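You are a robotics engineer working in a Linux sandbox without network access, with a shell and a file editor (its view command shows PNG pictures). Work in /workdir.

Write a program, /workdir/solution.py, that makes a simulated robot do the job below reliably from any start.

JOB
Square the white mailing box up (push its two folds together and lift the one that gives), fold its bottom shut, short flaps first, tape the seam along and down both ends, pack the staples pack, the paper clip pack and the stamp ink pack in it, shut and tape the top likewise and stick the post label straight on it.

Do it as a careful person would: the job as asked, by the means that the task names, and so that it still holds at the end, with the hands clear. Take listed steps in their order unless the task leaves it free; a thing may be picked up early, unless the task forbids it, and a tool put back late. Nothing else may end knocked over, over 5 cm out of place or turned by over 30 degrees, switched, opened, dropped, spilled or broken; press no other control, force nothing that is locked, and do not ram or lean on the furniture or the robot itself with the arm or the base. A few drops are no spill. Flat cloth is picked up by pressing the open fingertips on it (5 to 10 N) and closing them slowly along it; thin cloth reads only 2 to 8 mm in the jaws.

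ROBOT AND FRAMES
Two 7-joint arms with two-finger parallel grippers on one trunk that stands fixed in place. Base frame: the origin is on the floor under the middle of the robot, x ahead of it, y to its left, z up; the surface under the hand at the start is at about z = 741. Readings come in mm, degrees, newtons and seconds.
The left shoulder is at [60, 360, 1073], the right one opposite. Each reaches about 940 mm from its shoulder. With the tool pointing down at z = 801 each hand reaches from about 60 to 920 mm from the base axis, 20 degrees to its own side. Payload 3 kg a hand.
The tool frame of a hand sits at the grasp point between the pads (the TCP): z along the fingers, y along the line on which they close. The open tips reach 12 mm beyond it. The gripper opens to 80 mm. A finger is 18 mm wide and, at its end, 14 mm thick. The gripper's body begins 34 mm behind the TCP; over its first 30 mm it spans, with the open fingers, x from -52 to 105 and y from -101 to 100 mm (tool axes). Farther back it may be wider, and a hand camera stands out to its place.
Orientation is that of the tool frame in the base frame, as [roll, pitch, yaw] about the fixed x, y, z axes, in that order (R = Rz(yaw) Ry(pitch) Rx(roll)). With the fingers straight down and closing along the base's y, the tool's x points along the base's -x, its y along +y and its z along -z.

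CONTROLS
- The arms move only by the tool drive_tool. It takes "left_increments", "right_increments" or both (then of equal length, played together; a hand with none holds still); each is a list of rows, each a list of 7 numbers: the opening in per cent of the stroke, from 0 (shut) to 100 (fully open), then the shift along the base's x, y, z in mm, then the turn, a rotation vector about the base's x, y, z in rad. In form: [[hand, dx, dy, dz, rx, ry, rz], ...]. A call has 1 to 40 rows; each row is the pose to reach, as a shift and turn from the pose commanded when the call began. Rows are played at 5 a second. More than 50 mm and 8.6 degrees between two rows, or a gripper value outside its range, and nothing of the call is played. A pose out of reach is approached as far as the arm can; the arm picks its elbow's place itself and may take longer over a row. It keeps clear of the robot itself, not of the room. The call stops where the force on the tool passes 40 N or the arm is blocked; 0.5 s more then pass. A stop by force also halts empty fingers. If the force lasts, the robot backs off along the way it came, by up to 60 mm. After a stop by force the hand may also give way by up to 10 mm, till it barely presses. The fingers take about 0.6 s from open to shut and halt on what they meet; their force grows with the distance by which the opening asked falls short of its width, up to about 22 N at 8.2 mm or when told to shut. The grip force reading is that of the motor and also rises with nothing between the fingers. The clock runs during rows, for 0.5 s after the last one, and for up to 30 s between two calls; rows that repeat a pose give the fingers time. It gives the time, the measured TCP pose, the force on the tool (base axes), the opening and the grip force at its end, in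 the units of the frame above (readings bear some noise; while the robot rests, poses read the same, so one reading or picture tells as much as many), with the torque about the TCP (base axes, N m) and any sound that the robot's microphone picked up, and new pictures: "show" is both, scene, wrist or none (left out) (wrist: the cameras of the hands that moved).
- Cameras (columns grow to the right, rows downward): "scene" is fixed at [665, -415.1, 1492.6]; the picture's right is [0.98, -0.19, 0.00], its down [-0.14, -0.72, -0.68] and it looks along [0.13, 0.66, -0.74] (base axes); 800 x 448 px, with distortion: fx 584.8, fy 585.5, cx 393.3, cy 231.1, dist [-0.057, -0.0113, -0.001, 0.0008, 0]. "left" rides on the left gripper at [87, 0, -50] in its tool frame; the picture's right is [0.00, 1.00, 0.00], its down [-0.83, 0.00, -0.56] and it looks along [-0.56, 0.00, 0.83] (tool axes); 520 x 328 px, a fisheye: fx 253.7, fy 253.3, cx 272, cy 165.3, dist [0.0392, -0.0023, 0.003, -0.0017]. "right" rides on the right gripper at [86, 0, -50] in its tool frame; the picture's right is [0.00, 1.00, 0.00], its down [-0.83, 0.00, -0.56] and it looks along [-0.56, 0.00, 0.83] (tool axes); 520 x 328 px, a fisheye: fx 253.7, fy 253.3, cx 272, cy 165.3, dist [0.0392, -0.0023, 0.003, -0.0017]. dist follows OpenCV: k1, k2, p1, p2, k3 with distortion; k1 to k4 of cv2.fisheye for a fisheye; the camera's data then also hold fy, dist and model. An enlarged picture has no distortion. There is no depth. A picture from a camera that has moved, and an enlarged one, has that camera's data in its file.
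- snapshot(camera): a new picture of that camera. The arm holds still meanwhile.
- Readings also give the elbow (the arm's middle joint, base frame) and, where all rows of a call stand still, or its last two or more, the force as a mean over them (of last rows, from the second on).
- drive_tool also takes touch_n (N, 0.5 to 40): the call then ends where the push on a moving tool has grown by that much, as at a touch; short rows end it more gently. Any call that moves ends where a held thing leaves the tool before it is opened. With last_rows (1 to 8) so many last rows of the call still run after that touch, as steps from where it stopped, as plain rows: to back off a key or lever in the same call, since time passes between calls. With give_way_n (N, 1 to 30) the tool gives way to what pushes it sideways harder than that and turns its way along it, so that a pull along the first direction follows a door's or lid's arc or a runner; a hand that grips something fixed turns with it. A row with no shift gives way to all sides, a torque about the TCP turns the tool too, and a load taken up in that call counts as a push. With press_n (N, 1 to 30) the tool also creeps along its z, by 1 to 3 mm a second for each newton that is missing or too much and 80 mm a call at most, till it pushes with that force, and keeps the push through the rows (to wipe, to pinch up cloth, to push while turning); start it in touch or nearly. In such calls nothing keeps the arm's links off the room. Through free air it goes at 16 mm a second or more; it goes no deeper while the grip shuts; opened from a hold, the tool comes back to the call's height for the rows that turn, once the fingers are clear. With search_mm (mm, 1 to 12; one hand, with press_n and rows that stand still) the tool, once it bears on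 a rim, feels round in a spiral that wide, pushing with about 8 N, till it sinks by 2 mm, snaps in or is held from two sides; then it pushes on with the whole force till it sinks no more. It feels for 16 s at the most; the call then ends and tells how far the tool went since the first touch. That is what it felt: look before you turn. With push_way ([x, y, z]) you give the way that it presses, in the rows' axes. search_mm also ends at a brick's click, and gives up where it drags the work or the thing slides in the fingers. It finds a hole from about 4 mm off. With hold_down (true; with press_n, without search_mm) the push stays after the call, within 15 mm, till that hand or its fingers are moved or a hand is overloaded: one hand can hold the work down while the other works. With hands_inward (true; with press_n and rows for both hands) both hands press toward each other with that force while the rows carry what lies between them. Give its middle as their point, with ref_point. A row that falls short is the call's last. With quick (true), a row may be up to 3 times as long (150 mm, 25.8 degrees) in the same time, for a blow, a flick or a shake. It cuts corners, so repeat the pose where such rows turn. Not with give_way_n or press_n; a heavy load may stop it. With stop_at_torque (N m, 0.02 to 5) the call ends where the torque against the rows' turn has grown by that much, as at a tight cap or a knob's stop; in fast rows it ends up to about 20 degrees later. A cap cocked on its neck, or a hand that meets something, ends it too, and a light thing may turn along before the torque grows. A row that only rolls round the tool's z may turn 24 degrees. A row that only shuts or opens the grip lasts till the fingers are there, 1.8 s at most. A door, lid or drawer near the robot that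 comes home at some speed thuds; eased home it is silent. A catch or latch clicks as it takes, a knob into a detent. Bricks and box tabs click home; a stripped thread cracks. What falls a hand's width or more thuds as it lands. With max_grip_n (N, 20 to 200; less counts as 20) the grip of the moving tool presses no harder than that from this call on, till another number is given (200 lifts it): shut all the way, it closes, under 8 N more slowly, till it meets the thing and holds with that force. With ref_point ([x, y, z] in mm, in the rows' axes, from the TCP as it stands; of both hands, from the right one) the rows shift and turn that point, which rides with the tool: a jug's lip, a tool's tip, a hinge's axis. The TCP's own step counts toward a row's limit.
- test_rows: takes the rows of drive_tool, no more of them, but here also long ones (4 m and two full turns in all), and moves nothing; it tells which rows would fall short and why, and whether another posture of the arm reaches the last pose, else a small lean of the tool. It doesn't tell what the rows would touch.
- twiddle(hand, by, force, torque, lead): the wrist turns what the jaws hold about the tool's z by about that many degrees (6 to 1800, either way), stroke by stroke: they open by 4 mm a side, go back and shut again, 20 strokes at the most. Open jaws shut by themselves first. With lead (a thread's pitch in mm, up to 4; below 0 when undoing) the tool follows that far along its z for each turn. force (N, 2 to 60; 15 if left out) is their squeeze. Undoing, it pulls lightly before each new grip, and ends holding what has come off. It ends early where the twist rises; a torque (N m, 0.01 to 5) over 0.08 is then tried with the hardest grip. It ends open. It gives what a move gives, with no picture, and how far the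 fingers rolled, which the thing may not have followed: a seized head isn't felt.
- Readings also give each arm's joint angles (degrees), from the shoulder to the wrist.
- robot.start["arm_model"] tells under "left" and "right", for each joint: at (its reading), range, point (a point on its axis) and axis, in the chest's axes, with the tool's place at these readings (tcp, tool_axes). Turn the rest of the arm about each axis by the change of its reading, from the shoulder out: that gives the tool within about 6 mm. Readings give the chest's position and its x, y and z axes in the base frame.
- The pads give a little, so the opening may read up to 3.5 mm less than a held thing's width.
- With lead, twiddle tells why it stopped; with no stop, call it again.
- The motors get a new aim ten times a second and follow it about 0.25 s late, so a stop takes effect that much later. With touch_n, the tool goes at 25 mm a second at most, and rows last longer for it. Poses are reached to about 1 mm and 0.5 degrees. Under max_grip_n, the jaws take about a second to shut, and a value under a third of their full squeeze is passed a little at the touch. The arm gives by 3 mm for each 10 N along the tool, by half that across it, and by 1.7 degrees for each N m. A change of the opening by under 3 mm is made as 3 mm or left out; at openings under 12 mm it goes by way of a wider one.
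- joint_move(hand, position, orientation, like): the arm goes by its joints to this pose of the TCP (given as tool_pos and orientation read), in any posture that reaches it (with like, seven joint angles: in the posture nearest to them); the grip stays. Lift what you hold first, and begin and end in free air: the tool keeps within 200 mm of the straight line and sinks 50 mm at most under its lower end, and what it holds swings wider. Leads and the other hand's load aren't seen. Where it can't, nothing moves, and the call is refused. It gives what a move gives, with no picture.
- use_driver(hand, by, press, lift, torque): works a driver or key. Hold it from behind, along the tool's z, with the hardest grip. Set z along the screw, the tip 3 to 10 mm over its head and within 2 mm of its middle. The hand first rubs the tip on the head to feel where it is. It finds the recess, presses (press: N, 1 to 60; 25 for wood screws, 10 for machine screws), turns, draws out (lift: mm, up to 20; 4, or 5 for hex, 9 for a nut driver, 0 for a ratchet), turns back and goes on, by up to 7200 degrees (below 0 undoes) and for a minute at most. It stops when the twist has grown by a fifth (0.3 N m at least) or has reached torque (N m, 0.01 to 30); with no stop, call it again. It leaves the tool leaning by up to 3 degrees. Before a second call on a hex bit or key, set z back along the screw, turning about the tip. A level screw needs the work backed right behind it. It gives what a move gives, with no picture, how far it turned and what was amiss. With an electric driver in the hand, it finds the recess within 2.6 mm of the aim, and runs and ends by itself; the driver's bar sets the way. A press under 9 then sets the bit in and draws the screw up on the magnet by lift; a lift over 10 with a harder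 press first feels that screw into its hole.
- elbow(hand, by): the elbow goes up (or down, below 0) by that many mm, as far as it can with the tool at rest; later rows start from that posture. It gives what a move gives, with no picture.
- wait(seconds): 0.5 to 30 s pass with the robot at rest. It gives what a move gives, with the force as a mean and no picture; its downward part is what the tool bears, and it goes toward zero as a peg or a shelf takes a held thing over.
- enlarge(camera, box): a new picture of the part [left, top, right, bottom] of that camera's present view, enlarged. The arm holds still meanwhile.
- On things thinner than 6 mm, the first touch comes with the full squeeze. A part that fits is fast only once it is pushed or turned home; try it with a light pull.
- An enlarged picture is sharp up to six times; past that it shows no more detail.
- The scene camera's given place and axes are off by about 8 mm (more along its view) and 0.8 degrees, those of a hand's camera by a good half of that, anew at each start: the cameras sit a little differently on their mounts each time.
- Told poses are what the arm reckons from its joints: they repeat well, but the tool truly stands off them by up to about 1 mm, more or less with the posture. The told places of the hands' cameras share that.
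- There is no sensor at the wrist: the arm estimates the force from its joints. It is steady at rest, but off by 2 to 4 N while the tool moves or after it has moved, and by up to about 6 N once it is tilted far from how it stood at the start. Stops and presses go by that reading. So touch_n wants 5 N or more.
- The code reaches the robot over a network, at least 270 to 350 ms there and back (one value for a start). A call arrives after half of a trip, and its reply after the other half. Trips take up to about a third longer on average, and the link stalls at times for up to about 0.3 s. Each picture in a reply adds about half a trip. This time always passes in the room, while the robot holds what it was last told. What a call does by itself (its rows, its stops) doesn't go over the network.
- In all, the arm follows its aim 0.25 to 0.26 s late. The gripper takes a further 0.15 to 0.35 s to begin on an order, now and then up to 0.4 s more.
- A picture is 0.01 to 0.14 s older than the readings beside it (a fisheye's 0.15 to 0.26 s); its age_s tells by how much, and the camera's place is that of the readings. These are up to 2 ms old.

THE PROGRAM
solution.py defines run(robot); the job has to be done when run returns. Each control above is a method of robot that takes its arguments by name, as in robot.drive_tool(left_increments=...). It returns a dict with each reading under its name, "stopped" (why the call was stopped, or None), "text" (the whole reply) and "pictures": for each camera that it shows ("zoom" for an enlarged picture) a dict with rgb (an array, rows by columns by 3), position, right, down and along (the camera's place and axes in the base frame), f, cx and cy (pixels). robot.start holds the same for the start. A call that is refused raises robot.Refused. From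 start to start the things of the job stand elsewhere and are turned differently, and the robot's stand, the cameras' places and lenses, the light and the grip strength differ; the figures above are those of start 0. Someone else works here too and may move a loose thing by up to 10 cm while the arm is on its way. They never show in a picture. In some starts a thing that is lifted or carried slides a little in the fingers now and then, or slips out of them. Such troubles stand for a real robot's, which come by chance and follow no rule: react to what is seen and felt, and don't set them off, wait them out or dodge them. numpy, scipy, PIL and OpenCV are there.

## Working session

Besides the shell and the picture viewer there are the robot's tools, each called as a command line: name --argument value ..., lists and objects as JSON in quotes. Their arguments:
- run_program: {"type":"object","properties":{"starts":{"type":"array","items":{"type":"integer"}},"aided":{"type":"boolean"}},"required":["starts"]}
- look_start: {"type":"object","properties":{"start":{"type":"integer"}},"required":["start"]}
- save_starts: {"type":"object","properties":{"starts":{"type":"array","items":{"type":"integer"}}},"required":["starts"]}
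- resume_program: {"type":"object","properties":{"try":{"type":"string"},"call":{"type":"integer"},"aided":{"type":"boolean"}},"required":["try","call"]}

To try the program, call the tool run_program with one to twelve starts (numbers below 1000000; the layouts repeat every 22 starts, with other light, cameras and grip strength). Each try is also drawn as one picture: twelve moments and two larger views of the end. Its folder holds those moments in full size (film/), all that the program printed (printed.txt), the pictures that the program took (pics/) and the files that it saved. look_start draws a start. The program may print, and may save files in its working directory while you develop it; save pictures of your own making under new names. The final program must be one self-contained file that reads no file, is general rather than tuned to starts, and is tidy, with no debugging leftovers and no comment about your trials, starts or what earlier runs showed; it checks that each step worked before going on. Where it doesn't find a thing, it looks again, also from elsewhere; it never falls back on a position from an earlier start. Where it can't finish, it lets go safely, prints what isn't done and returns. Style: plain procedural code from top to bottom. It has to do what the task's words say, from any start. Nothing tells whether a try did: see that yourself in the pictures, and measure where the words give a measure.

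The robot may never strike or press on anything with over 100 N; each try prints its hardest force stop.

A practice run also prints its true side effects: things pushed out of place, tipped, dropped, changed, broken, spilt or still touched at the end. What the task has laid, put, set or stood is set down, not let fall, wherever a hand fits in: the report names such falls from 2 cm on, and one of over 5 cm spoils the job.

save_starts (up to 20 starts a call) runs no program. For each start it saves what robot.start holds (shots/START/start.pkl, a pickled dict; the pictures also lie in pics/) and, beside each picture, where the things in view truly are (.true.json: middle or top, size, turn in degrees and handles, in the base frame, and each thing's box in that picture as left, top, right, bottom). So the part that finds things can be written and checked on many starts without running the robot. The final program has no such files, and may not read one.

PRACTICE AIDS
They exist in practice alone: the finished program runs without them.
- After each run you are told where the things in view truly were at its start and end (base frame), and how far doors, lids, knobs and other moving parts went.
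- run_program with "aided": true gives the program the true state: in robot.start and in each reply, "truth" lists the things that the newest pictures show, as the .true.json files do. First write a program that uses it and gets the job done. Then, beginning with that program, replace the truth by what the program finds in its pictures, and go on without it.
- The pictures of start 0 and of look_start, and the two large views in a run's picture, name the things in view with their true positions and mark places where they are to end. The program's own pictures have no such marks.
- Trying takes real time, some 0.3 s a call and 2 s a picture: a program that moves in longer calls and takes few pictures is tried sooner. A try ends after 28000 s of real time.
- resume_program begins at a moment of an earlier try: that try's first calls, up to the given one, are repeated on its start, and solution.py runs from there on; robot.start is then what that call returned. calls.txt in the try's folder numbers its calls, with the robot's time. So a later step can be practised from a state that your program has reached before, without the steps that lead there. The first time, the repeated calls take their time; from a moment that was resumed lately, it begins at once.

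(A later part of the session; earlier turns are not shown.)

```bash
cd /workdir && cat p/7job.py
```

```text
def view(hand, point, azimuth, far, slope, other_idle=True):
    """Bring a hand's camera to look at a point from that far and that steeply, or less steeply or askew if the arm wants it."""
    sight, poses = unit((-.56, 0, .83)), []
    for roll, less in product((0, -35, 35, -70, 70), (0, 6, 12)):
        R = rot(Z, azimuth) @ rot(Y, slope - less - 56) @ tool(0 * Z, -Z, -X)[:3, :3] @ rot(sight, roll)
        poses.append(frame(point - R @ (far * sight + (87, 0, -50)), R))
    room = postures(hand, [np.eye(4)], poses, solids(), 16)[1].max(1)
    room = np.minimum(room, hand_clearance([np.eye(4)], 80, poses, solids()) / 3)
    grip(hand, 80)
    travel(hand, [poses[np.argmax(np.minimum(room, 8))]], other_idle)


def nearest_first(hands, point):
    return sorted(hands, key=lambda hand: np.linalg.norm(S["aim"][hand][:2, 3] - point[:2]))


def look_at(name, hands=HANDS):
    """Find a thing with the free hands' cameras; failing that, look from elsewhere and all over the table."""
    hands = [hand for hand in hands if hand not in S["held"]]
    for swing, farther in ((0, 0), (20, 80), (-10, 0), (35, 40)):
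        before = S["at"][name]
        middle = at(before, np.mean([T[:3, 3] for T, half in shape(name)], 0))
        for i, hand in enumerate(nearest_first(hands, middle)):
            if name == "box":
                view(hand, middle, heading(middle) + (swing - 62) * SIDE[hand], 400 + farther, 52, i == 0)
            else:
                view(hand, middle, heading(middle - 360 * SIDE[hand] * Y) + swing * SIDE[hand], 300 + farther, 56)
        pics = pictures(hands)
        if not locate(name, pics):
            locate(name, pics + pictures(["scene"]), all_over(name))
        elif gap(before, S["at"][name])[0] < 50:
            return pics
    raise Trouble("the %s was not found as it should be" % name)


def expect(F=None, **form):
    """See that the box has become so; if not, it is taken to be as it was."""
    place, old = S["at"]["box"], dict(S["form"])
    reform(F, **form)
    try:
        return look_at("box")
    except Trouble:
        reform(place, **old)
        raise


def approach(name, ways, openings, base=lambda F: F, keep_off=()):
    """Bring the hands to the beginning of their ways at a thing, and see that it is still there; gives the ways."""
    confirmed = False
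    for attempt in range(4):
        before = S["at"][name]
        for i, hand in enumerate(nearest_first(ways, before[:3, 3])):
            grip(hand, openings[hand] if isinstance(openings, dict) else openings)
            travel(hand, placed(base(before), ways)[hand], i == 0, [(base(before) @ T, half) for T, half in keep_off])
        if still_there(name, list(ways)) or confirmed:
            return placed(base(S["at"][name]), ways)
        look_at(name, HANDS if name == "box" else list(ways))
        confirmed = gap(before, S["at"][name])[0] < 5
    raise Trouble("the %s does not stay in its place" % name)


def look_over_table(swing):
    """Pictures of both ends of the table and of its middle."""
    pics = []
    for hand, x, y in (("left", 250, -520), ("left", 280, -280), ("right", 250, -680), ("right", 180, -980))[not swing::1 + (not swing)]:
        point = at(S["at"]["table"], (x, y, 30))
        view(hand, point, heading(point - 360 * SIDE[hand] * Y) + swing * SIDE[hand], 350, 56)
        pics += pictures([hand])
    return pics + pictures(["scene"])


def find_all(names, pics, enough=ENOUGH):
    """Search the table for things, in these pictures and then in others; gives the names of those not found."""
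    for swing in (20, -10, None):
        names = [name for name in names if not locate(name, pics, all_over(name), enough)]
        if not names or swing is None:
            return names
        pics = look_over_table(swing)


def feel_table():
    """The table's height, felt at a free spot."""
    down, table = tool(12 * Z, -Z, -X), S["at"]["table"]
    spots = [table @ frame((x, y, 0)) for x in (60, 100) for y in range(-420, -200, 30)]
    clear = hand_clearance([down], 30, spots, solids("table", "room"))
    T = spots[np.argmax(np.minimum(clear, 45))] @ down
    grip("left", 30)
    travel("left", [shifted(T, 130 * Z), T], True)
    go("left", shifted(T, 25 * Z), step=20)
    height = touch_down("left", 50)[2, 3] - 12.3
    go("left", shifted(T, 130 * Z))
    return height


def survey():
    """Find the table and the flat box, set the cameras right on the box, then find the other things."""
    S.update(at={}, solids={}, form=dict(stance="lying", shear=2, upper=[0, 0, 0, 0], lower=0, taped=False))
    S["mount"] = {camera: np.zeros(6) for camera in (*HANDS, "scene")}
    for attempt in range(3):
        first = pictures(S["mount"])
        S["white"] = {pic["name"]: guess_white(pic) for pic in first}
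        if find_table(first, TABLE_HEIGHT):
            break
        move({hand: [shifted(S["aim"][hand], (-30, 0, 50))] for hand in HANDS})
    check("table" in S["at"], "the table was not found")
    locate("leaflet", first, all_over("leaflet"))
    check(not find_all(["box"], first, 0.6 * ENOUGH), "the flat box was not found")
    middle, pics = at(S["at"]["box"], -75 * Y), []
    for hand in HANDS[::-1]:
        park(HANDS[hand == "left"])
        for azimuth, far, slope in ((-85, 320, 68), (20, 330, 50), (-30, 270, 50)):
            view(hand, middle + 40 * SIDE[hand] * Y, heading(middle) + azimuth * SIDE[hand], far, slope)
            pics += pictures([hand])
    pics += look_over_table(0)
    check(locate("box", pics[:6], enough=0.4 * ENOUGH) and calibrate(pics, 10), "the box does not lie still")
    find_table(first + pics, S["at"]["box"][2, 3])
    find_all(["leaflet", "board"], first + pics)
    missing = find_all([*PACKS, "tape gun", "label feeder"], pics[6:])
    check(not missing, "not found: " + ", ".join(missing))
    up = feel_table() - S["at"]["table"][2, 3]
    for name, F in S["at"].items():
        put(name, shifted(F, up * Z))
    calibrate(pics, 0.1)
    find_table(first + pics, S["at"]["table"][2, 3])
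    put("box", shifted(S["at"]["box"], (S["at"]["table"] - S["at"]["box"])[2, 3] * Z))
    surveyed(first + pics)  # DEV
    look_at("box")


def best_place(ways, turns, radius, near, depths=(80, 100, 120, 140), more=(), free=None, local=()):
    """The place on the table, facing away from the robot by one of the turns, where the hands best do these ways."""
    table = S["at"]["table"]
    ahead = at(inv(table), (640, 0, 0))[1]
    spots = [at(table, (x, ahead + y, 0)) for x in depths for y in range(-150, 301, 30)]
    places = np.array([frame(p, rot(Z, heading(p) + turn)) for p in spots for turn in turns] + list(more))
    things = solids("box", "wings", "table")
    clear = np.min([hand_clearance(way, opening, places, things) for hand, way, opening in ways], 0)
    clear = np.minimum(clear, [free(F) for F in places] if free else distance(places[:, :3, 3], things) - radius)
    depth = at(inv(table), places[:, :3, 3])[:, 0]
    worth = 2 * np.minimum(clear, 8) + 0.3 * np.minimum(clear, 25) + 0.1 * np.minimum(depth, 115)
    worth += [4 * (max(gap(F, near)) < 1) - gap(F, near)[0] / 100 for F in places]
    room = np.full(len(places), 25.0)
    likely = np.argsort(np.abs(places[:, 1, 3]) / 20 + places[:, 0, 3] / 20 - worth)[:90]
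    for hand, way, opening in ways:
        room[likely] = np.minimum(room[likely], postures(hand, way[::2] + way[-1:], places[likely], solids("box", "wings"), 14, local)[1].max(1))
        likely = likely[np.argsort(-(worth + room)[likely], kind="stable")[:max(25, len(likely) * 3 // 4)]]
    log("place", at(inv(table), places[likely[0]][:3, 3]), heading(places[likely[0]][:3, 0]).round(), "room %.0f clear %.0f" % (room[likely[0]], clear[likely[0]]))  # DEV
    return places[likely[0]]


def both(ways, opening, F=np.eye(4)):
    return [(hand, way, opening) for hand, way in placed(F, ways).items()]


def slide_flat_box():
    """Slide the flat box clear of its neighbours and on to where both hands have room at its folds."""
    start, things = S["at"]["box"], solids("box", "wings", "table")
    rim = [(x, y, z) for x in np.linspace(-126, 126, 13) for y in np.linspace(-261, 110, 17) for z in (5, 20)
           if abs(x) > 125 or abs(y + 75) > 180]

    def margin(F):
        return distance(at(F, rim), things).min()

    steps = [frame((x, y, 0)) for x in (-15, 0) for y in range(-60, 61, 10)]
    aside = max(steps, key=lambda step: min(margin(start @ step), 6) - np.linalg.norm(step[:3, 3]) / 20)
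    was = margin(start @ aside)

    def free(F):
        on_way = distance([at(between(start @ aside, F, t), rim) for t in np.linspace(0.2, 1, 5)], things).min(1)
        return on_way[-1] + 3 * min(0, on_way.min() - min(was - 1, 5))

    work = both(squaring_ways(27), 40) + both(opening_ways(), 50) + both(rolling_ways(113, 95, 125.5, -45), 60)
    goal = best_place(work, (-20, -10, 0, 10), 0, start, (85, 105, 125, 150), [start], free)
    if max(gap(start, goal)) > 1:
        approach("box", sliding_ways(aside, inv(start) @ goal), 60)
        check(gap(start, S["at"]["box"])[0] < 15, "the box has been moved")
        ways = placed(S["at"]["box"], sliding_ways(aside, inv(S["at"]["box"]) @ goal))
        move(part(ways, 1, 2))
        for hand, way in ways.items():
            up = touch_down(hand, 30)[2, 3] - way[2][2, 3] - 3
            ways[hand] = [shifted(T, up * Z) for T in way]
        move(part(ways, 2, -1), step=12, turn=3)
        move(part(ways, -1), step=15)
        expect(goal)
        check(np.all(np.less(gap(goal, S["at"]["box"]), (25, 8))), "the box did not slide to its place")


def lift_fold():
    if S["form"]["shear"] > 15:
        return
    ways = approach("box", opening_ways(), 50)
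    move({hand: [shifted(ways[hand][1], 18 * Z)] for hand in HANDS})
    felt = [touch_down(hand, 30)[2, 3] - 12 - S["at"]["table"][2, 3] for hand in HANDS]
    log("felt", felt)  # DEV
    check(max(felt) < 4, "a finger came down on the box")
    ways = {hand: [shifted(T, up * Z) for T in ways[hand]] for hand, up in zip(HANDS, felt)}
    move(part(ways, 1, 11), step=5)
    move(part(ways, 11), step=12)
    expect(shear=27)
    check(S["form"]["shear"] > 15, "the fold did not stay up")


def square_box():
    if S["form"]["shear"] > 80:
        return
    ways = approach("box", squaring_ways(S["form"]["shear"]), {"left": 50, "right": 40})
    move(part(ways, 1, 2), step=20)
    move({"left": ways["left"][2:-2], "right": ways["right"][2:-10]}, step=6)
    st("square")  # DEV
    go("left", *ways["left"][-2:])
    go("right", *ways["right"][-10:-5], step=6)
    st("over")  # DEV
    wait(3 if S["form"]["shear"] < 60 else 20)
    go("right", *ways["right"][-5:], step=6)
    expect(shear=90)
    check(S["form"]["shear"] > 80, "the box does not stay square")


def roll(half, before, after, first, base, goal):
    """Tip the box a quarter turn away from the robot between both hands, carrying the clamp's foot to the goal."""
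    approach("box", rolling_ways(half, before, after, first, inv(base(S["at"]["box"])) @ goal), 60, base)
    F = base(S["at"]["box"])
    ways = placed(F, rolling_ways(half, before, after, first, inv(F) @ goal))
    move(part(ways, 1, 2), step=20)
    move(part(ways, 2, 3), step=5)
    move(part(ways, 3, -2), step=15)
    move(part(ways, -2, -1), step=5)
    move(part(ways, -1))


def turn_box(goal, rim, sides):
    """Pinch the flap of one of those sides and drag the box round to the goal, which may be met either way round."""
    def way(start, hold, end):
        drag = [between(start, end, t) @ hold[-1] for t in np.linspace(0.1, 1, 10)]
        return [start @ T for T in hold] + drag + [shifted(drag[-1], 55 * Z)]

    start = S["at"]["box"]
    holds = [hold for side in sides for hold in flap_holds(rim, side, S["form"]["upper"][side])]
    ends = [end for end in (goal, goal @ frame(R=rot(Z, 180))) if gap(start, end)[1] < 135]
    choices = [(hand, hold, end) for hand in HANDS for hold in holds for end in ends]
    rooms = []
    for hand, hold, end in choices:
        parked = block(frame(R=rot(Z, heading(start[:3, 3]))) @ frame((0, -SIDE[hand] * 400, start[2, 3])), (0, -170, 250), (500, 170, 900))
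        room = postures(hand, way(start, hold, end), [np.eye(4)], solids("box", "wings") + [parked], 20)[1].max()
        rooms.append(min(room, 30) - gap(start, end)[1] / 10)
    hand, hold, end = choices[np.argmax(rooms)]
    log("turn", hand, np.array(rooms))  # DEV
    park(HANDS[hand == "left"])
    approach("box", {hand: [inv(start) @ T for T in way(start, hold, end)]}, 50)
    poses = way(S["at"]["box"], hold, end)
    go(hand, *poses[:2], step=15)
    check(grip(hand, 0) > 0.8, "the jaws missed the flap")
    go(hand, *poses[2:-1], step=15, turn=5)
    grip(hand, 40)
    go(hand, poses[-1])
    expect(end, long=0.75 * np.mean(S["form"]["upper"][::2]))
    check(np.all(np.less(gap(end, S["at"]["box"]), (25, 8))), "the box did not turn to its place")


def taping_place(top):
    work = [("right", [T @ GUN_HOLD for leg in taping_way(top) for T in leg], 22), ("left", holding_way(top), 60)]
    if top > STANDING:
        work += both(long_flap_ways(STANDING, 0), 70) + both(rolling_ways(78.5, 126, 114, -45), 60)
        work += both(rolling_ways(78.5, 114, 75, -60), 60)
    else:
        work += both(long_flap_ways(UPRIGHT, -65), 70) + both(labelling_ways(top), 50)
    return best_place(work, (-20, -10, 0, 10), 135, S["at"]["box"])


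def stand_box_up():
    work = both(short_flap_ways(STANDING, 155), 80) + both(rolling_ways(113, 95, 125.5, -45), 60, frame(18 * X))
    goal = best_place(work, (-20, -10, 0, 10), 135, S["at"]["box"])
    middle = frame(-HALF_W * cos(S["form"]["shear"]) * Y)
    roll(113, 95, 125.5, -45, lambda F: F @ middle, goal @ frame(18 * X))
    expect(goal @ frame(R=rot(Z, 90)), stance="standing", shear=90)


def fold_short_flaps(rim):
    ways = approach("box", short_flap_ways(rim, 155), 80, lambda F: facing(F, 90))
    move(part(ways, 1, 2), step=15)
    move(part(ways, 2, -4), step=6)
    wait(12)
    move(part(ways, -4, -1), step=8)
    move(part(ways, -1))
    expect(short=92)
    check(min(S["form"]["upper"][1::2]) > 82, "a short flap springs up too far")


def fold_long_flaps(rim):
    ways = approach("box", long_flap_ways(rim, min(S["form"]["upper"][::2])), 70, facing)
    move(part(ways, 1, 2), step=15)
    move(part(ways, 2, -4), step=6)
    wait(30)
    move(part(ways, -4), step=10)
    expect(long=50)
    check(min(S["form"]["upper"][::2]) > 38, "a long flap springs up too far")


def fetch_gun():
    way = approach("tape gun", {"right": [shifted(GUN_HOLD, 100 * Z)] + [T @ GUN_HOLD for T in raising_way()]}, 60)["right"]
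    S["homes"].setdefault("tape gun", S["at"]["tape gun"])
    go("right", *way[:2], step=20)
    check(abs(grip("right", 0) - 22) < 3, "the jaws missed the gun's handle")
    take("right", "tape gun", GUN_HOLD)
    go("right", *way[2:], step=15, turn=4)


def put_gun_back():
    home = S["homes"]["tape gun"]
    if not holds("right", "tape gun"):
        look_at("tape gun", ["right"])
        if np.all(np.less(gap(home, S["at"]["tape gun"]), (30, 12))):
            return
        fetch_gun()
    way = [home @ T @ S["held"]["right"][1] for T in raising_way()[::-1]]
    travel("right", way)
    go("right", *way, step=12, turn=4)
    release("right", 60)
    go("right", shifted(way[-1], 100 * Z))


def run_tape(top):
    """Run the gun up the far end, along the seam and down the near end, while the left hand holds the flaps down."""
    def legs(F):
        return [[F @ T @ S["held"]["right"][1] for T in leg] for leg in taping_way(top)]

    F = facing(S["at"]["box"])
    travel("right", sum(legs(F), []), True)
    view("left", at(F, (HALF_L + 25, 0, top + 110)), heading(F[:3, 0]) - 15, 330, 32, False)
    take("right", "tape gun", seen_hold("right", "left"))
    gun_way = block(frame(top * Z), (55, -25, 100), (190, 25, 310))
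    pressing = approach("box", {"left": holding_way(top)}, 60, facing, [gun_way])["left"]
    go("left", *pressing[:2], step=15)
    go("left", pressing[2], step=6)
    F = facing(S["at"]["box"])
    travel("right", sum(legs(F), []))
    go("right", *legs(F)[0][:-1], step=15)
    heard = go("right", legs(F)[0][-1], step=3)
    gs(F)  # DEV
    roller = inv(F) @ measured("right") @ inv(S["held"]["right"][1])
    F = F @ frame(np.clip(roller[0, 3] - HALF_L - 15, -2, 4) * X)
    onto, first, second, cut, away = legs(F)
    for dab in (4, 8, 12, 16, 20):
        if "rip" not in heard:
            heard = go("right", *[shifted(onto[-1], k * dab * F[:3, 0]) for k in (1, -1, -1, 0)], step=2 * dab)
            gs(F)  # DEV
    check("rip" in heard, "the tape did not take hold")
    for T in first:
        go("right", T, step=6)
        gs(F)  # DEV
        check(width("right") < 24, "the gun's roller is caught")
    go("left", pressing[3], step=8)
    grip("left", 80)
    go("left", *pressing[4:7])
    go("left", pressing[7], step=5)
    for T in second:
        go("right", T, step=6, turn=3)
        gs(F)  # DEV
    for T in cut:
        heard = go("right", T, turn=2)
        gs(F)  # DEV
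        if "snap" in heard:
            break
    go("right", *away, step=10)
    go("left", pressing[6], pressing[5], step=10)


def tape_seam(top):
    if not holds("right", "tape gun"):
        look_at("tape gun", ["right"])
        fetch_gun()
    run_tape(top)
    reform(long=90, short=90)
    carry_out("put the tape gun back", put_gun_back)
    check(not holds("right", "tape gun"), "the tape gun is still in the hand")
    del S["homes"]["tape gun"]
    pics = expect(long=90, short=90, taped=True)
    F = facing(S["at"]["box"])
    shares = [coloured(pics, at(F, list(product(range(-100, 101, 10), (-8, 8), [top + 2]))), "tape")]
    for hand, (end, azimuth) in zip(HANDS if F[1, 3] > 0 else HANDS[::-1], ((1, -115), (-1, -30))):
        tab = at(F, list(product([end * (HALF_L + 4)], (-8, 8), top - np.arange(14, 43, 4))))
        view(hand, tab[0], heading(F[:3, 0]) + azimuth * SIDE[hand], 320, 44)
        pics += pictures([hand])
        shares.append(coloured(pics[-1:], tab, "tape"))
    log("tape", np.round(shares, 2), loud=not min(shares) > .9); record("tape", "box", pics)  # DEV
    if np.any(np.less(shares, 0.6)):
        reform(taped=False)
        raise Trouble("the tape does not lie all along the seam")


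def turn_box_over():
    if S["form"]["stance"] == "standing":
        goal = facing(S["at"]["box"]) @ frame(23 * X)
        roll(78.5, 126, 114, -45, facing, goal)
        expect(goal, short=0, long=0, stance="on end", lower=90, taped=False)
    goal = S["at"]["box"] @ frame(-23 * X)
    roll(78.5, 114, 75, -60, lambda F: F @ frame(-23 * X), goal)
    expect(goal, stance="upright")


def spread_long_flaps():
    ways = approach("box", spreading_ways(UPRIGHT, 108), 70, facing)
    move(part(ways, 1, 2), step=15)
    move(part(ways, 2, 9), step=8)
    wait(7)
    move(part(ways, 9), step=10)
    expect(long=-65)
    check(max(S["form"]["upper"][::2]) < -50, "a long flap does not stay open")


def pick_pack(name):
    """Take a pack with the left hand, from the side and with the opening that leave most room."""
    look_at(name, ["left"])
    size, choices, rooms = PACKS[name][1], [], []
    for more, turn in product((0, 5, 10, 15), (0, 180)):
        F, hold = S["at"][name] @ frame(R=rot(Z, turn)), pack_hold(name, more)
        way = [hold @ frame(-70 * Z), hold]
        reach = min(10, posture("left", [F @ T for T in way])[1]) - more / 2
        for spare in (24, 16, 10):
            choices.append((F, way, min(80, size + spare)))
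            clear = hand_clearance(way, choices[-1][2], [F], solids(name, "table", "board"))[0]
            rooms.append(reach + spare / 4 + min(clear, 0))
    F, way, opening = choices[np.argmax(rooms)]
    log("hold", np.argmax(rooms), np.array(rooms).round())  # DEV
    put(name, F)
    above, on = approach(name, {"left": way}, opening)["left"]
    S["homes"].setdefault(name, S["at"][name])
    go("left", above, on, step=15)
    check(abs(grip("left", size - 5) - size) < 3.8, "the jaws missed the " + name)
    st(name, ["left"])  # DEV
    take("left", name, way[-1])
    S["first sight"] = seen_hold("left", "left")
    go("left", shifted(on, 15 * Z), shifted(above, 20 * Z), step=15)


def set_pack_down(way):
    """Lower the left hand's pack through its poses, or till it stands on something, and let go of it."""
    name, hold = S["held"]["left"]
    way = [T @ hold for T in way]
    go("left", way[0], step=15)
    go("left", *way[1:], step=5, touch_n=10)
    st("down", ["left"])  # DEV
    top = at(measured("left") @ inv(hold), PACKS[name][2] * Z)[2] - S["at"]["table"][2, 3]
    check(top < UPRIGHT - 8, "the %s met something on its way down" % name)
    release("left", min(80, PACKS[name][1] + 14))
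    go("left", shifted(S["aim"]["left"], 30 * Z), step=8)
    go("left", way[0])


def seen_in_box(name):
    """Whether the left camera shows a pack's colour inside the box."""
    inside = at(S["at"]["box"], [(x, y, 60) for x in range(-104, 105, 8) for y in range(-68, 69, 8)])
    pics = pictures(["left"])
    share = coloured(pics, inside, looks(name)[0][1])
    log(name, "share %.3f" % share, loud=not share > .05); record("stowed", name, pics)  # DEV
    if share > 0.02:
        S["solids"].pop(name, None)
    return share > 0.02


def stow(name):
    def way(hold):
        return stowing_way(name, np.clip(np.degrees(np.arcsin(hold[0, 2])) - STOWAGE[name][2], -15, 20))

    if name in S["homes"] and not holds("left", name):
        approach("box", {"left": [stowing_way(name)[0] @ pack_hold(name)]}, 80, lambda F: facing(F, 90))
        if seen_in_box(name):
            return
    if not holds("left", name):
        pick_pack(name)
    hold = S["held"]["left"][1]
    approach("box", {"left": [T @ hold for T in way(hold)]}, S["grip"]["left"], lambda F: facing(F, 90))
    sight = seen_hold("left", "left")
    hold, S["first sight"] = hold @ inv(S["first sight"]) @ sight, sight
    take("left", name, hold)
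    set_pack_down([facing(S["at"]["box"], 90) @ T for T in way(hold)])
    check(seen_in_box(name), "the %s is not seen in the box" % name)


def peel_label():
    look_at("label feeder", ["right"])
    way = approach("label feeder", {"right": peeling_way()}, 80)["right"]
    go("right", *way[:2], step=15)
    go("right", *way[2:5], step=5)
    grip("right", 40)
    go("right", way[5], step=5)
    grip("right", 0)
    go("right", *[S["at"]["label feeder"] @ frame(d) @ peeling_way()[-1] for d in ((-6, 0, 18), (-16, 0, 48), (-36, 0, 108))], step=8)
    record("peeled", None, pictures(["right"]))  # DEV
    take("right", "label", np.eye(4))


def stick_label(top):
    if not holds("right", "label"):
        park("left")
        peel_label()
    ways = approach("box", {"right": labelling_ways(top)["right"]}, 0, facing)
    go("right", *ways["right"], step=5)
    del S["held"]["right"]
    F = facing(S["at"]["box"])
    pin = placed(F, labelling_ways(top))["left"]
    grip("left", 50)
    travel("left", pin)
    go("left", *pin[1:], step=6)
    grip("right", 10)
    go("right", S["aim"]["right"] @ frame(-35 * Z), step=2)
    go("right", shifted(S["aim"]["right"], 60 * Z))
    go("left", pin[1], pin[0], step=10)
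    put("label", F @ frame((0, LABEL_SIDE, top + 1)))


def smooth_label(top):
    way = approach("box", {"left": smoothing_way(top)}, 0, facing)["left"]
    go("left", *way, step=5)
    check(locate("label", look_at("box")), "the label is not seen on the box")
    label = inv(facing(S["at"]["box"])) @ S["at"]["label"]
    log("label", label[:3, 3], heading(label[:3, 0]), loud=True)  # DEV
    check(abs(label[1, 0]) < sin(10), "the label is not straight")


def turn_for_taping(rim):
    turn_box(taping_place(rim + 1.5), rim, (0, 2))


def turn_for_packing():
    work = [("left", [T @ pack_hold(name) for T in stowing_way(name)], 70) for name in PACKS] + both(short_flap_ways(UPRIGHT, 155), 80)
    ends = [block(frame(side * HALF_L * Y), (-HALF_W, -2, 0), (HALF_W, 2, UPRIGHT + FLAP - 4)) for side in (-1, 1)]
    place = best_place(work, (-45, -35, -25, -15), 135, S["at"]["box"], local=ends)
    turn_box(place @ frame(R=rot(Z, 90)), UPRIGHT, (1, 3))
    park("right")


def back_off():
    """Draw both hands away from what they touch, the right one first."""
    for hand in HANDS[::-1]:
        here = measured(hand)
        ways = [[shifted(here, far * unit(d)) for far in (25, 50, 90)] for d in (Z, Z - 2 * here[:3, 2], Z + SIDE[hand] * Y, Z + X, Z - X)]
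        free = [sum(clearance(hand, solve(hand, T, joints(hand))[0], solids())[0] for T in way) for way in ways]
        with suppress(Trouble):
            if hand not in S["held"]:
                grip(hand, max(S["grip"][hand], 30))
            if clearance(hand, joints(hand), solids())[0] < 40:
                go(hand, *ways[np.argmax(free)], step=10)


def let_go():
    """Put down what the hands hold and bring them clear."""
    back_off()
    with suppress(Trouble):
        if holds("right", "tape gun"):
            put_gun_back()
        if "left" in S["held"]:
            name, hold = S["held"]["left"]
            way = [shifted(S["homes"][name], up * Z) for up in (100, 0)]
            travel("left", [T @ hold for T in way], True)
            set_pack_down(way)
    for hand in HANDS if "table" in S["at"] else ():
        with suppress(Trouble):
            park(hand)


STEPS = [("find the things", survey), ("slide the flat box clear", slide_flat_box), ("lift its fold", lift_fold),
         ("square it up", square_box), ("stand it bottom up", stand_box_up),
         ("fold the bottom's short flaps", fold_short_flaps, STANDING), ("turn it for taping", turn_for_taping, STANDING),
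         ("fold the bottom's long flaps", fold_long_flaps, STANDING), ("tape the bottom", tape_seam, STANDING + 1.5),
         ("turn it over", turn_box_over), ("spread the top's long flaps", spread_long_flaps),
         ("turn it for packing", turn_for_packing), *[("pack the " + name, stow, name) for name in PACKS],
         ("fold the top's short flaps", fold_short_flaps, UPRIGHT), ("turn it back for taping", turn_for_taping, UPRIGHT),
         ("fold the top's long flaps", fold_long_flaps, UPRIGHT), ("tape the top", tape_seam, UPRIGHT + 1.5),
         ("stick the label on", stick_label, UPRIGHT + 1.5), ("press the label down", smooth_label, UPRIGHT + 1.5)]


def carry_out(words, step, *arguments):
    """Do a step; where it goes wrong, back off, look at the box and try again."""
    for attempt in range(4):
        try:
            if attempt:
                back_off()
            if attempt and step is not survey:
                look_at("box")
            step(*arguments)
            return True
        except (Trouble, S["robot"].Refused) as trouble:
            print("Could not %s: %s." % (words, trouble))
            dev_fail()  # DEV
    return False


def run(robot):
    begin(robot)
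    for i, step in enumerate(STEPS):
        if dev_skip(i, step[0]):  # DEV
            continue  # DEV
        if not carry_out(*step):
            print("Not done:", "; ".join(step[0] for step in STEPS[i:]))
            break
    if dev_end():  # DEV
        return  # DEV
    let_go()
```

```bash
cd /workdir && cat p/1base.py p/3ways.py p/4shape.py
```

```text
from contextlib import suppress
from itertools import product

import numpy as np
import cv2
from scipy.spatial.transform import Rotation
from scipy.spatial.distance import cdist

HANDS = ("left", "right")
SIDE = {"left": 1, "right": -1}
X, Y, Z = np.eye(3)
TABLE_HEIGHT = 741                                # about; it is felt before the work begins
TIP = (9, 0, 12)                                  # the fingertips' edge on the camera's side
HALF_L, HALF_W, HALF_H, FLAP = 110, 75.5, 50.5, 75    # the box: inside length and width, long flaps' hinges, flaps
LABEL_SIDE = 42                                   # from the seam to the label's middle
STANDING, UPRIGHT = 176.5, 102.5                  # the height of the rim: the box on its open flaps, on its shut bottom
PACKS = {"staples pack": (75, 45, 35), "paper clip pack": (48, 65, 30), "stamp ink pack": (70, 36, 36)}
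STOWAGE = {"staples pack": ((-21.5, 3), 28, 20), "paper clip pack": ((45.5, 3), -13, 26), "stamp ink pack": ((-10, 38), 18, 20)}
COLOURS = {                                       # against white card, in logs: brightness, red to green, green to blue
    "card": ((-1.1, 1), (-.06, .05), (-.08, .08)), "paper": ((-.45, 1), (-.07, .05), (-.1, .08)),
    "dark": ((-4, -.65), (-.15, .05), (-.22, .05)), "wood": ((-1, .3), (0, .25), (.09, .32)),
    "board": ((-1.3, .2), (.095, .25), (.1, .35)), "tape": ((-2, .3), (.18, .5), (.2, .8)),
    "red": ((-3, .3), (.4, 3), (-.3, .28)), "yellow": ((-2, .3), (-.05, .26), (.45, 3)), "blue": ((-3, .3), (-3, -.1), (-3, -.2))}
ENOUGH = 0.42                                     # the share of its edges by which a thing is known
S = {}                                            # all that is known of the robot and the room


class Trouble(Exception):
    """A step that cannot be done."""


def check(good, complaint):
    if not good:
        raise Trouble(complaint)


def sin(deg):
    return np.sin(np.radians(deg))


def cos(deg):
    return np.cos(np.radians(deg))


def heading(v):
    return np.degrees(np.arctan2(v[1], v[0]))


def unit(v):
    v = np.asarray(v, float)
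    return v / np.linalg.norm(v)


def rot(axis, deg):
    return Rotation.from_rotvec(unit(axis) * np.radians(deg)).as_matrix()


def rotvec(R):
    return Rotation.from_matrix(R).as_rotvec()


def frame(p=(0, 0, 0), R=np.eye(3)):
    T = np.eye(4)
    T[:3, :3], T[:3, 3] = R, p
    return T


def inv(T):
    return frame(-T[:3, :3].T @ T[:3, 3], T[:3, :3].T)


def at(T, p):
    return np.asarray(p, float) @ T[:3, :3].T + T[:3, 3]


def at_each(frames, points):
    return np.asarray(points, float) @ frames[:, :3, :3].transpose(0, 2, 1) + frames[:, None, :3, 3]


def tool(p, z, x):
    """A tool pose: fingers along z, the camera's side as near to x as can be."""
    z = unit(z)
    y = unit(np.cross(z, x))
    return frame(p, np.column_stack([np.cross(y, z), y, z]))


def shifted(T, d):
    return frame(T[:3, 3] + d, T[:3, :3])


def turned(T, axis, deg, about):
    R = rot(axis, deg)
    return frame(about + R @ (T[:3, 3] - about), R @ T[:3, :3])


def facing(F, turn=0):
    """The frame turned by that much about the vertical, and by half a turn more if x would point at the robot."""
    F = F @ frame(R=rot(Z, turn))
    return F @ frame(R=rot(Z, 180 * (F[:2, 0] @ F[:2, 3] < 0)))


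def measured(hand):
    r = S["last"]
    return frame(r[hand + "_tool_pos"], Rotation.from_euler("xyz", r[hand + "_orientation"], degrees=True).as_matrix())


def force(hand):
    return np.array(S["last"][hand + "_wrist_force"], float)


def width(hand):
    return S["last"][hand + "_gripper_width"]


def holds(hand, name):
    return S["held"].get(hand, [None])[0] == name


def note(reply):
    """Take note of the robot's readings, and feel whether the jaws still hold their loads."""
    S["last"].update(reply)
    if reply["stopped"]:
        S["aim"] = {hand: measured(hand) for hand in HANDS}
    for hand, (name, hold) in list(S["held"].items()):
        if name != "label" and (width(hand) < max(S["grip"][hand] + 0.8, 15) or "left the tool" in reply["text"]):
            leave(hand)
            raise Trouble("the %s has slipped out of the jaws" % name)
    return reply


def begin(robot):
    S.update(robot=robot, last=dict(robot.start), model=robot.start.get("arm_model"), chest=robot.start["chest position"])
    S.update(at={}, solids={}, held={}, homes={})
    S["aim"] = {h: measured(h) for h in HANDS}
    S["grip"] = {h: width(h) for h in HANDS}


def between(A, B, t):
    w = rotvec(B[:3, :3] @ A[:3, :3].T)
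    return frame(A[:3, 3] + t * (B[:3, 3] - A[:3, 3]), Rotation.from_rotvec(t * w).as_matrix() @ A[:3, :3])


def gap(A, B):
    return np.linalg.norm(A[:3, 3] - B[:3, 3]), np.degrees(np.linalg.norm(rotvec(B[:3, :3] @ A[:3, :3].T)))


def pieces(ways, step, turn):
    """Cut ways that are played together into rows of at most that step and turn."""
    legs = max(len(w) for w in ways)
    ways = [w + w[-1:] * (legs - len(w)) for w in ways]
    rows = [[] for w in ways]
    for i in range(legs - 1):
        n = max(1, int(np.ceil(np.max([np.divide(gap(w[i], w[i + 1]), (step, turn)) for w in ways]) - 1e-6)))
        for w, row in zip(ways, rows):
            row += [between(w[i], w[i + 1], (k + 1) / n) for k in range(n)]
    return rows


def move(ways, step=30.0, turn=6.0, **options):
    """Drive one or both hands through their lists of poses; gives the sounds heard meanwhile."""
    poses = dict(zip(ways, pieces([[S["aim"][hand]] + list(w) for hand, w in ways.items()], step, turn)))
    heard = ""
    for first in range(0, max(map(len, poses.values())), 40):
        rows = {}
        for hand in ways:
            A, part = S["aim"][hand], poses[hand][first:first + 40]
            rows[hand + "_increments"] = [np.r_[np.clip(S["grip"][hand] / 0.8, 0, 100), T[:3, 3] - A[:3, 3],
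                                                rotvec(T[:3, :3] @ A[:3, :3].T)].tolist() for T in part]
        reply = S["robot"].drive_tool(**rows, **options)
        S["aim"].update({hand: poses[hand][first:first + 40][-1] for hand in ways})
        heard += str(note(reply).get("heard", ""))
        if "out of reach" in reply["text"] or "would meet" in reply["text"]:
            S["aim"].update({hand: measured(hand) for hand in ways})
            raise Trouble("a hand fell short of its way")
        if reply["stopped"]:
            check("touch_n" in options, reply["stopped"])
            break
    return heard


def go(hand, *poses, **options):
    return move({hand: poses}, **options)


def part(ways, first, last=None):
    return {hand: way[first:last] or way[-1:] for hand, way in ways.items()}


def placed(F, ways):
    return {hand: [F @ T for T in way] for hand, way in ways.items()}


def grip(hand, mm):
    if abs(S["grip"][hand] - mm) > 1:
        S["grip"][hand] = mm
        go(hand, S["aim"][hand])
    return width(hand)


def wait(seconds):
    note(S["robot"].wait(seconds=seconds))


def touch_down(hand, depth):
    """Lower the hand till it touches; gives its pose there."""
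    go(hand, shifted(S["aim"][hand], -depth * Z), step=2, touch_n=6)
    check(S["last"]["stopped"], "the %s hand felt nothing under it" % hand)
    return measured(hand)


def finger(hand, point, lean, spot, camera):
    """A hand that leans out to its own side, with a spot of its own at a point (ahead, outward, up)."""
    out = SIDE[hand] * Y
    T = tool(0 * Z, -out * sin(lean) - Z * cos(lean), camera[0] * X + camera[1] * (out * cos(lean) - Z * sin(lean)))
    return shifted(T, np.multiply(point, [1, SIDE[hand], 1]) - at(T, spot))


def sliding_ways(aside, goal):
    """Both hands' fingertips drag the flat box aside and on to the goal; the origin lies under the wall that stays on the table."""
    stages = [(np.eye(4), up) for up in (80, 25, 0)] + [(between(aside, goal, t), 0) for t in np.linspace(0, 1, 6)] + [(goal, 80)]
    return {hand: [F @ finger(hand, (-70, out, up), 18, TIP, (0, -1)) for F, up in stages] for hand, out in zip(HANDS, (85, 140))}


def opening_ways():
    """Push the folds together and raise the right one."""
    def near(push, lean=0, up=1):
        return finger("left", (0, HALF_L - push + 18 * cos(lean), up), lean, TIP, (0, 1))

    def far(angle, push, up=0):
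        return finger("right", (0, HALF_L + 150 * cos(angle) - push, up + max(1, 150 * sin(angle) - 4 - angle / 20)), 0, TIP, (0, -1))

    stages = ((0, -10, 0), (0, 13, 0), (6, 13, 0), (12, 10, 0), (20, 7, 0), (30, 5, 0), (40, 4, 0), (50, 3, 6), (60, 2, 14),
              (72, 1, 24), (60, 1, 14), (50, 0, 6), (40, 0, 0), (30, -1, 0), (22, -4, 0), (20, -15, 0))
    return {"left": [near(-10, 0, 80)] + [near(push, lean) for angle, push, lean in stages] + [near(-15, 0, 120)],
            "right": [far(0, -10, 80)] + [far(angle, push) for angle, push, lean in stages] + [far(20, -25, 100)]}


def corner(angle, out, up, lean=20):
    """The right jaws, 40 mm open, astride the upper fold of the lying tube whose side wall stands at that angle."""
    point = (0, HALF_L + 150 * cos(angle) + out - 37.6, 150 * sin(angle) + 6 + up)
    return finger("right", point, lean, (0, 20, 12), (-1, 0))


def squaring_ways(start):
    """Raise the side wall from its angle to upright against the left hand, then lean it over to its stop."""
    def near(push, lean, up=1):
        return finger("left", (0, HALF_L - push + 18 * cos(lean), up), lean, TIP, (0, 1))

    lean = np.clip(0.8 * start - 34, 0, 27)
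    stages = [(start, 15, -4, lean, -6), (start, 0, -3, lean, 1)] + [k for k in (
        (30, -3, 1, 0, 2), (40, -4, 2, 0, 2), (50, -4, 2, 6, 2), (60, -3, 1, 14, 2), (70, -2, -2, 22, 2), (78, -2, -5, 27, 2),
        (84, -1, -7, 27, -6), (90, 0, -7.5, 27, -14)) if k[0] > start + 2]
    over = ((100, 1, -7.5, 18), (110, 2, -6.5, 10), (120, 3, -5, 3), (130, 3, -3, 0), (138, 3, -3, 0),
            (130, 3, -1, 0), (120, 3, 0, 0), (110, 3, 1, 0), (100, 3, 3, 0), (95, 3, 45, 0))
    return {"left": [near(-6, lean, 70)] + [near(k[4], k[3]) for k in stages] + [near(-50, 27, 50), near(-190, 15, 210)],
            "right": [corner(start, 15, 60)] + [corner(*k[:3]) for k in stages] + [corner(*k) for k in over]}


def rolling_ways(half, before, after, first, shift=np.eye(4)):
    """Clamp the box between both hands and tip it a quarter turn away; the clamp's height goes from before to after."""
    def clamp(hand, angle, out, up):
        T = turned(finger(hand, (0, half + out, 0), 75, TIP, (0, -1)), Y, first + angle, 0 * Z)
        return between(np.eye(4), shift, angle / 90) @ shifted(T, (before * cos(angle) + after * sin(angle) + up) * Z)

    stages = [(0, 50, 30), (0, 20, 0), (0, -5, 0)] + [(a, -5, 6) for a in range(0, 91, 6)] + [(90, -5, 0), (90, 20, 0), (90, 50, 40)]
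    return {hand: [clamp(hand, *k) for k in stages] for hand in HANDS}


def short_flap_ways(rim, angle):
    """Each hand's inner finger folds a short flap in and on, down into the box, to that angle."""
    points = ((-45, 100), (-25, 48), (0, 42), (15, 28), (24, 10), (26, -5), (26, -18), (20, -28), (35 * sin(angle), 35 * cos(angle)),
              (24, -24), (28, -5), (26, 20), (5, 90))
    return {hand: [finger(hand, (0, HALF_L + 1.5 - d, rim - 3.5 + h), 15, (0, -40 * SIDE[hand], 12), (-1, 0)) for d, h in points]
            for hand in HANDS}


def long_flap_ways(rim, start):
    """Push both long flaps from outside, from their angle down to shut, and let them rise again."""
    def push(hand, angle, r, off):
        point = (0, HALF_W + 1.5 - r * sin(angle) + off * cos(angle), rim + r * cos(angle) + off * sin(angle))
        return finger(hand, point, max(62, 12 - angle), (-9 if angle > -20 else 9, 0, 12), (0, -1))

    start = min(start, 20)
    stages = [(start, 50, 14)] + [(a, 50 - max(a, 0) / 9, 1.5 - max(a, 0) / 30) for a in range(-60, 91, 15) if a > start]
    stages += [(70, 42, 1.5), (50, 45, 1.5), (20, 50, 10), (20, 70, 50)]
    return {hand: [shifted(push(hand, *stages[0]), 50 * SIDE[hand] * Y)] + [push(hand, *k) for k in stages] for hand in HANDS}


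def spreading_ways(rim, angle):
    """Pull both long flaps outward from inside, to that angle, and let them rise again."""
    def pull(hand, a, r, off):
        return finger(hand, (0, HALF_W + 1.5 + r * sin(a) - off * cos(a), rim + r * cos(a) + off * sin(a)), 20 - a / 22, TIP, (0, 1))

    out = [(a, 48, 0) for a in np.linspace(15, angle, 7)]
    return {hand: [pull(hand, *k) for k in [(0, 105, 20), (0, 48, 20)] + out + out[-2:0:-1] + [(10, 105, 0)]] for hand in HANDS}


def flap_holds(rim, side, angle):
    """For both turns of the hand: the jaws come over the free edge of the flap on that side and bring it upright."""
    half, hinge = (HALF_L, rim - 3.5) if side % 2 else (HALF_W, rim)
    wall, slope = frame(R=rot(Z, 90 * side + 180)), 0.85 * angle
    return [[wall @ finger("left", (0, half + 1.5 - r * sin(a), hinge + r * cos(a)), -a, 0 * Z, (camera, 0))
             for a, r in ((slope, 110), (slope, 60), (slope * 2 / 3, 60), (slope / 3, 60), (0, 60))] for camera in (-1, 1)]


def holding_way(top):
    """The left hand on the shut flaps: first astride the seam, then at the left edge."""
    points = ((-50, 0, 85), (-50, 0, 50), (-50, 0, -12), (-50, 0, 30), (-75, 130, 45))
    astride = [tool(np.add(p, (top + 13.4) * Z), rot(Y, -10) @ -Z, -X) for p in points]
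    return astride + [finger("left", (0, y, top + h), 42, TIP, (0, 1)) for y, h in ((150, 50), (70, 20), (70, -8))]


def raising_way():
    """The gun's poses from lying to hanging. Its head stays on the table at first, or its weight would turn it in the jaws."""
    stages = [(a, 0) for a in range(0, 61, 10)] + [(60, 20), (60, 100)]
    return [frame((175 * (cos(a) - 1), 0, 8 * sin(a) + 28 * (cos(a) - 1) + up), rot(Y, a)) for a, up in stages]


def gun_at(x, z, tilt):
    """The hanging gun with its roller in the seam's plane."""
    u = X * sin(tilt) - Z * cos(tilt)
    return frame((x, 0, z), np.column_stack([u, np.cross(-Y, u), -Y]))


def taping_way(top):
    """The gun's poses: to the far end, up it and onto the seam, on and down the near end, into the cut, and away."""
    end = HALF_L + 3
    onto = [(end + 24, 90, 5), (end + 28, 15, 5), (end + 28, -45, 5), (end + 7, -45, 5)]
    first = [(end + 6, -6, 2), (end + 7, 5, 0), (end + 4.5, 11, 0), (end - 7, 12.5, 0), (end - 20, 7, 0), (45, 7, -4)]
    second = [(-40, 7, 6), (10 - end, 7.5, 8)]
    second += [(-end - r * cos(a), r * sin(a), t) for a, r, t in ((90, 8, 14), (67, 9, 30), (45, 10, 48), (22, 10, 64), (0, 10, 75))]
    second += [(-end - 9, -8, 75), (-end - 8, -41, 75), (-end - 5, -41, 78), (-end - 7, -41, 60), (-end - 6, -41, 45)]
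    cut = [(-end - 6, -41, t) for t in (39, 35, 31)]
    away = [(-end - 35, -41, 40), (-end - 35, 40, 20)]
    return [[gun_at(x, top + z, tilt) for x, z, tilt in leg] for leg in (onto, first, second, cut, away)]


def pack_hold(name, more=0):
    """The left hand on a pack, from the middle of its foot; it may lean more than it will in the box."""
    place, off, lean = STOWAGE[name]
    return tool((off, 0, PACKS[name][2] - 4), rot(Y, -lean - more) @ -Z, X)


def stowing_way(name, more=0):
    """A pack's poses on its way down into the box, till its lowest edge stands."""
    (x, z), off, lean = STOWAGE[name]
    T = frame((x - PACKS[name][2] / 2 * sin(more), 0, z + PACKS[name][0] / 2 * abs(sin(more))), rot(Y, more))
    return [shifted(T, up * Z) for up in (195 - z, 108 - z, 12, 0)]


def label_pinch(x, z, slope, ahead=0):
    """The right jaws, one above the other, pointing along x and down; the point lies so far ahead of their tips."""
    T = tool(0 * Z, rot(Y, slope) @ X, -Y)
    return shifted(T, (x, 0, z) - at(T, (0, 0, 12 + ahead)))


def peeling_way():
    """The lower finger goes under the label's free end and bends it up; the jaws shut in two stages."""
    pinch = label_pinch(33, 0, 55, 16.5)
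    return [pinch @ frame((0, -up, deep)) for up, deep in ((20, -70), (4, -10), (4, 14), (20, 8), (20, 0), (0, 0))]


def labelling_ways(top):
    """The right hand lays the label from its far end back, the left one pins that end down."""
    spot = frame((0, LABEL_SIDE, top))
    lay = [spot @ label_pinch(49 - 66 * cos(a), 66 * sin(a), 50, 16.5) for a in range(60, -1, -10)]
    pin = spot @ frame((33, 18, 0), rot(Z, -20)) @ finger("left", (0, 0, 0), 35, (9, -32, 12), (0, 1))
    return {"left": [shifted(pin, d) for d in ((0, 60, 45), 15 * Z, -7 * Z)], "right": [shifted(lay[0], 50 * Z)] + lay}


def smoothing_way(top):
    """The shut left fingers press the label on, from end to end."""
    points = [(33, 40)] + [(x, h) for x in (33, 0, -33) for h in (12, -4, 12)] + [(-33, 60)]
    return [finger("left", (x, LABEL_SIDE + 8, top + h), 20, TIP, (0, 1)) for x, h in points]


STANCES = {"lying": frame((0, 0, HALF_W + 3), np.column_stack([Y, Z, X])), "standing": frame((0, 0, STANDING - HALF_H)),
           "on end": frame((0, 0, HALF_L + 3), rot(Y, -90)), "upright": frame((0, 0, UPRIGHT - HALF_H))}
GUN_HOLD = tool((-175, 33, 0), -Z, -X)            # the gun's frame: at the roller, x from the handle, y toward the roll


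def box_blocks(stance, shear, upper, lower, taped):
    """Walls, flaps and tape; the flaps' angles, inward from open, go round the box from a long one on."""
    lean = 2 * HALF_W * np.array([-cos(shear), sin(shear), 0])
    A, B = np.outer((-HALF_L, HALF_L), X) - (HALF_W * Y if stance == "lying" else lean / 2)
    corners, blocks = [A, B, B + lean, A + lean, A], []
    for i in range(4):
        wall = STANCES[stance] @ frame((corners[i] + corners[i + 1]) / 2, rot(Z, heading(corners[i + 1] - corners[i])))
        half, hinge = (HALF_W, HALF_H - 3.5) if i % 2 else (HALF_L, HALF_H)
        blocks.append(block(wall, (-half, -3, -hinge), (half, 0, hinge)))
        for up, angle in ((1, -upper[i]), (-1, 180 + lower)):
            blocks.append(block(wall @ frame((0, -1.5, up * hinge), rot(X, angle)), (3 - half, -1.5, 0), (half - 3, 1.5, FLAP)))
    return blocks + [block(STANCES[stance], (-HALF_L - 3, -24, HALF_H + 1.5), (HALF_L + 3, 24, HALF_H + 2.3))] * taped


def shape(name, form=None):
    """A thing's blocks in its own frame."""
    if name == "box":
        return box_blocks(**form or S["form"])
    if name in PACKS:
        return [block(np.eye(4), np.multiply(PACKS[name], (-.5, -.5, 0)), np.multiply(PACKS[name], (.5, .5, 1)))]
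    if name == "leaflet":
        return [block(frame(3.5 * Z, rot(Y, 30)), (0, -210, 0), (3, 210, 297))]
    corners = {"tape gun": [((-295, 22, -15), (-165, 44, 15)), ((-160, 6, -29), (-52, 114, 29)), ((-60, -12, -29), (12, 45, 29))],
               "label feeder": [((33, -59, -75), (140, 59, -2.5)), ((0, -30, -0.2), (100, 30, 0.2))],
               "label": [((-50, -30, 0), (50, 30, 0.4))],
               "board": [((-85, -95, 0), (85, 95, 8))],
               "table": [((0, -1200, -40), (800, 0, 0))],
               "room": [((-1500, -15, -800), (900, 400, 1500)), ((550, -1200, 0), (800, 0, 60))]}
    return [block(np.eye(4), *c) for c in corners[name]]


def put(name, F):
    """Take note of where a thing is."""
    S["at"][name] = F
    blocks = S["solids"][name] = [(F @ T, half) for T, half in shape(name)]
    if name == "box":
        S["solids"]["wings"] = [blocks.pop(3 * i + 1) for i in (2, 0) if S["form"]["upper"][i] < -30]


def reform(F=None, short=None, long=None, **form):
    """Take note of what has been done to the box."""
    S["form"].update(form)
    S["form"]["upper"] = [old if new is None else new for old, new in zip(S["form"]["upper"], (long, short) * 2)]
    put("box", S["at"]["box"] if F is None else F)


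def take(hand, name, hold):
    """Take note that a hand holds a thing; the hold is the tool's pose in the thing's frame."""
    S["solids"].pop(name, None)
    S["held"][hand] = name, hold


def leave(hand):
    """Take note that a hand's load is on the table under it."""
    name, hold = S["held"].pop(hand)
    T = measured(hand) @ inv(hold)
    put(name, frame((*T[:2, 3], S["at"][name][2, 3]), rot(Z, heading(T[:3, 1]) - 90)))


def release(hand, opening):
    leave(hand)
    grip(hand, opening)


def carried():
    return [(measured(hand) @ inv(hold) @ T, half) for hand, (name, hold) in S["held"].items() if name != "label" for T, half in shape(name)]
```

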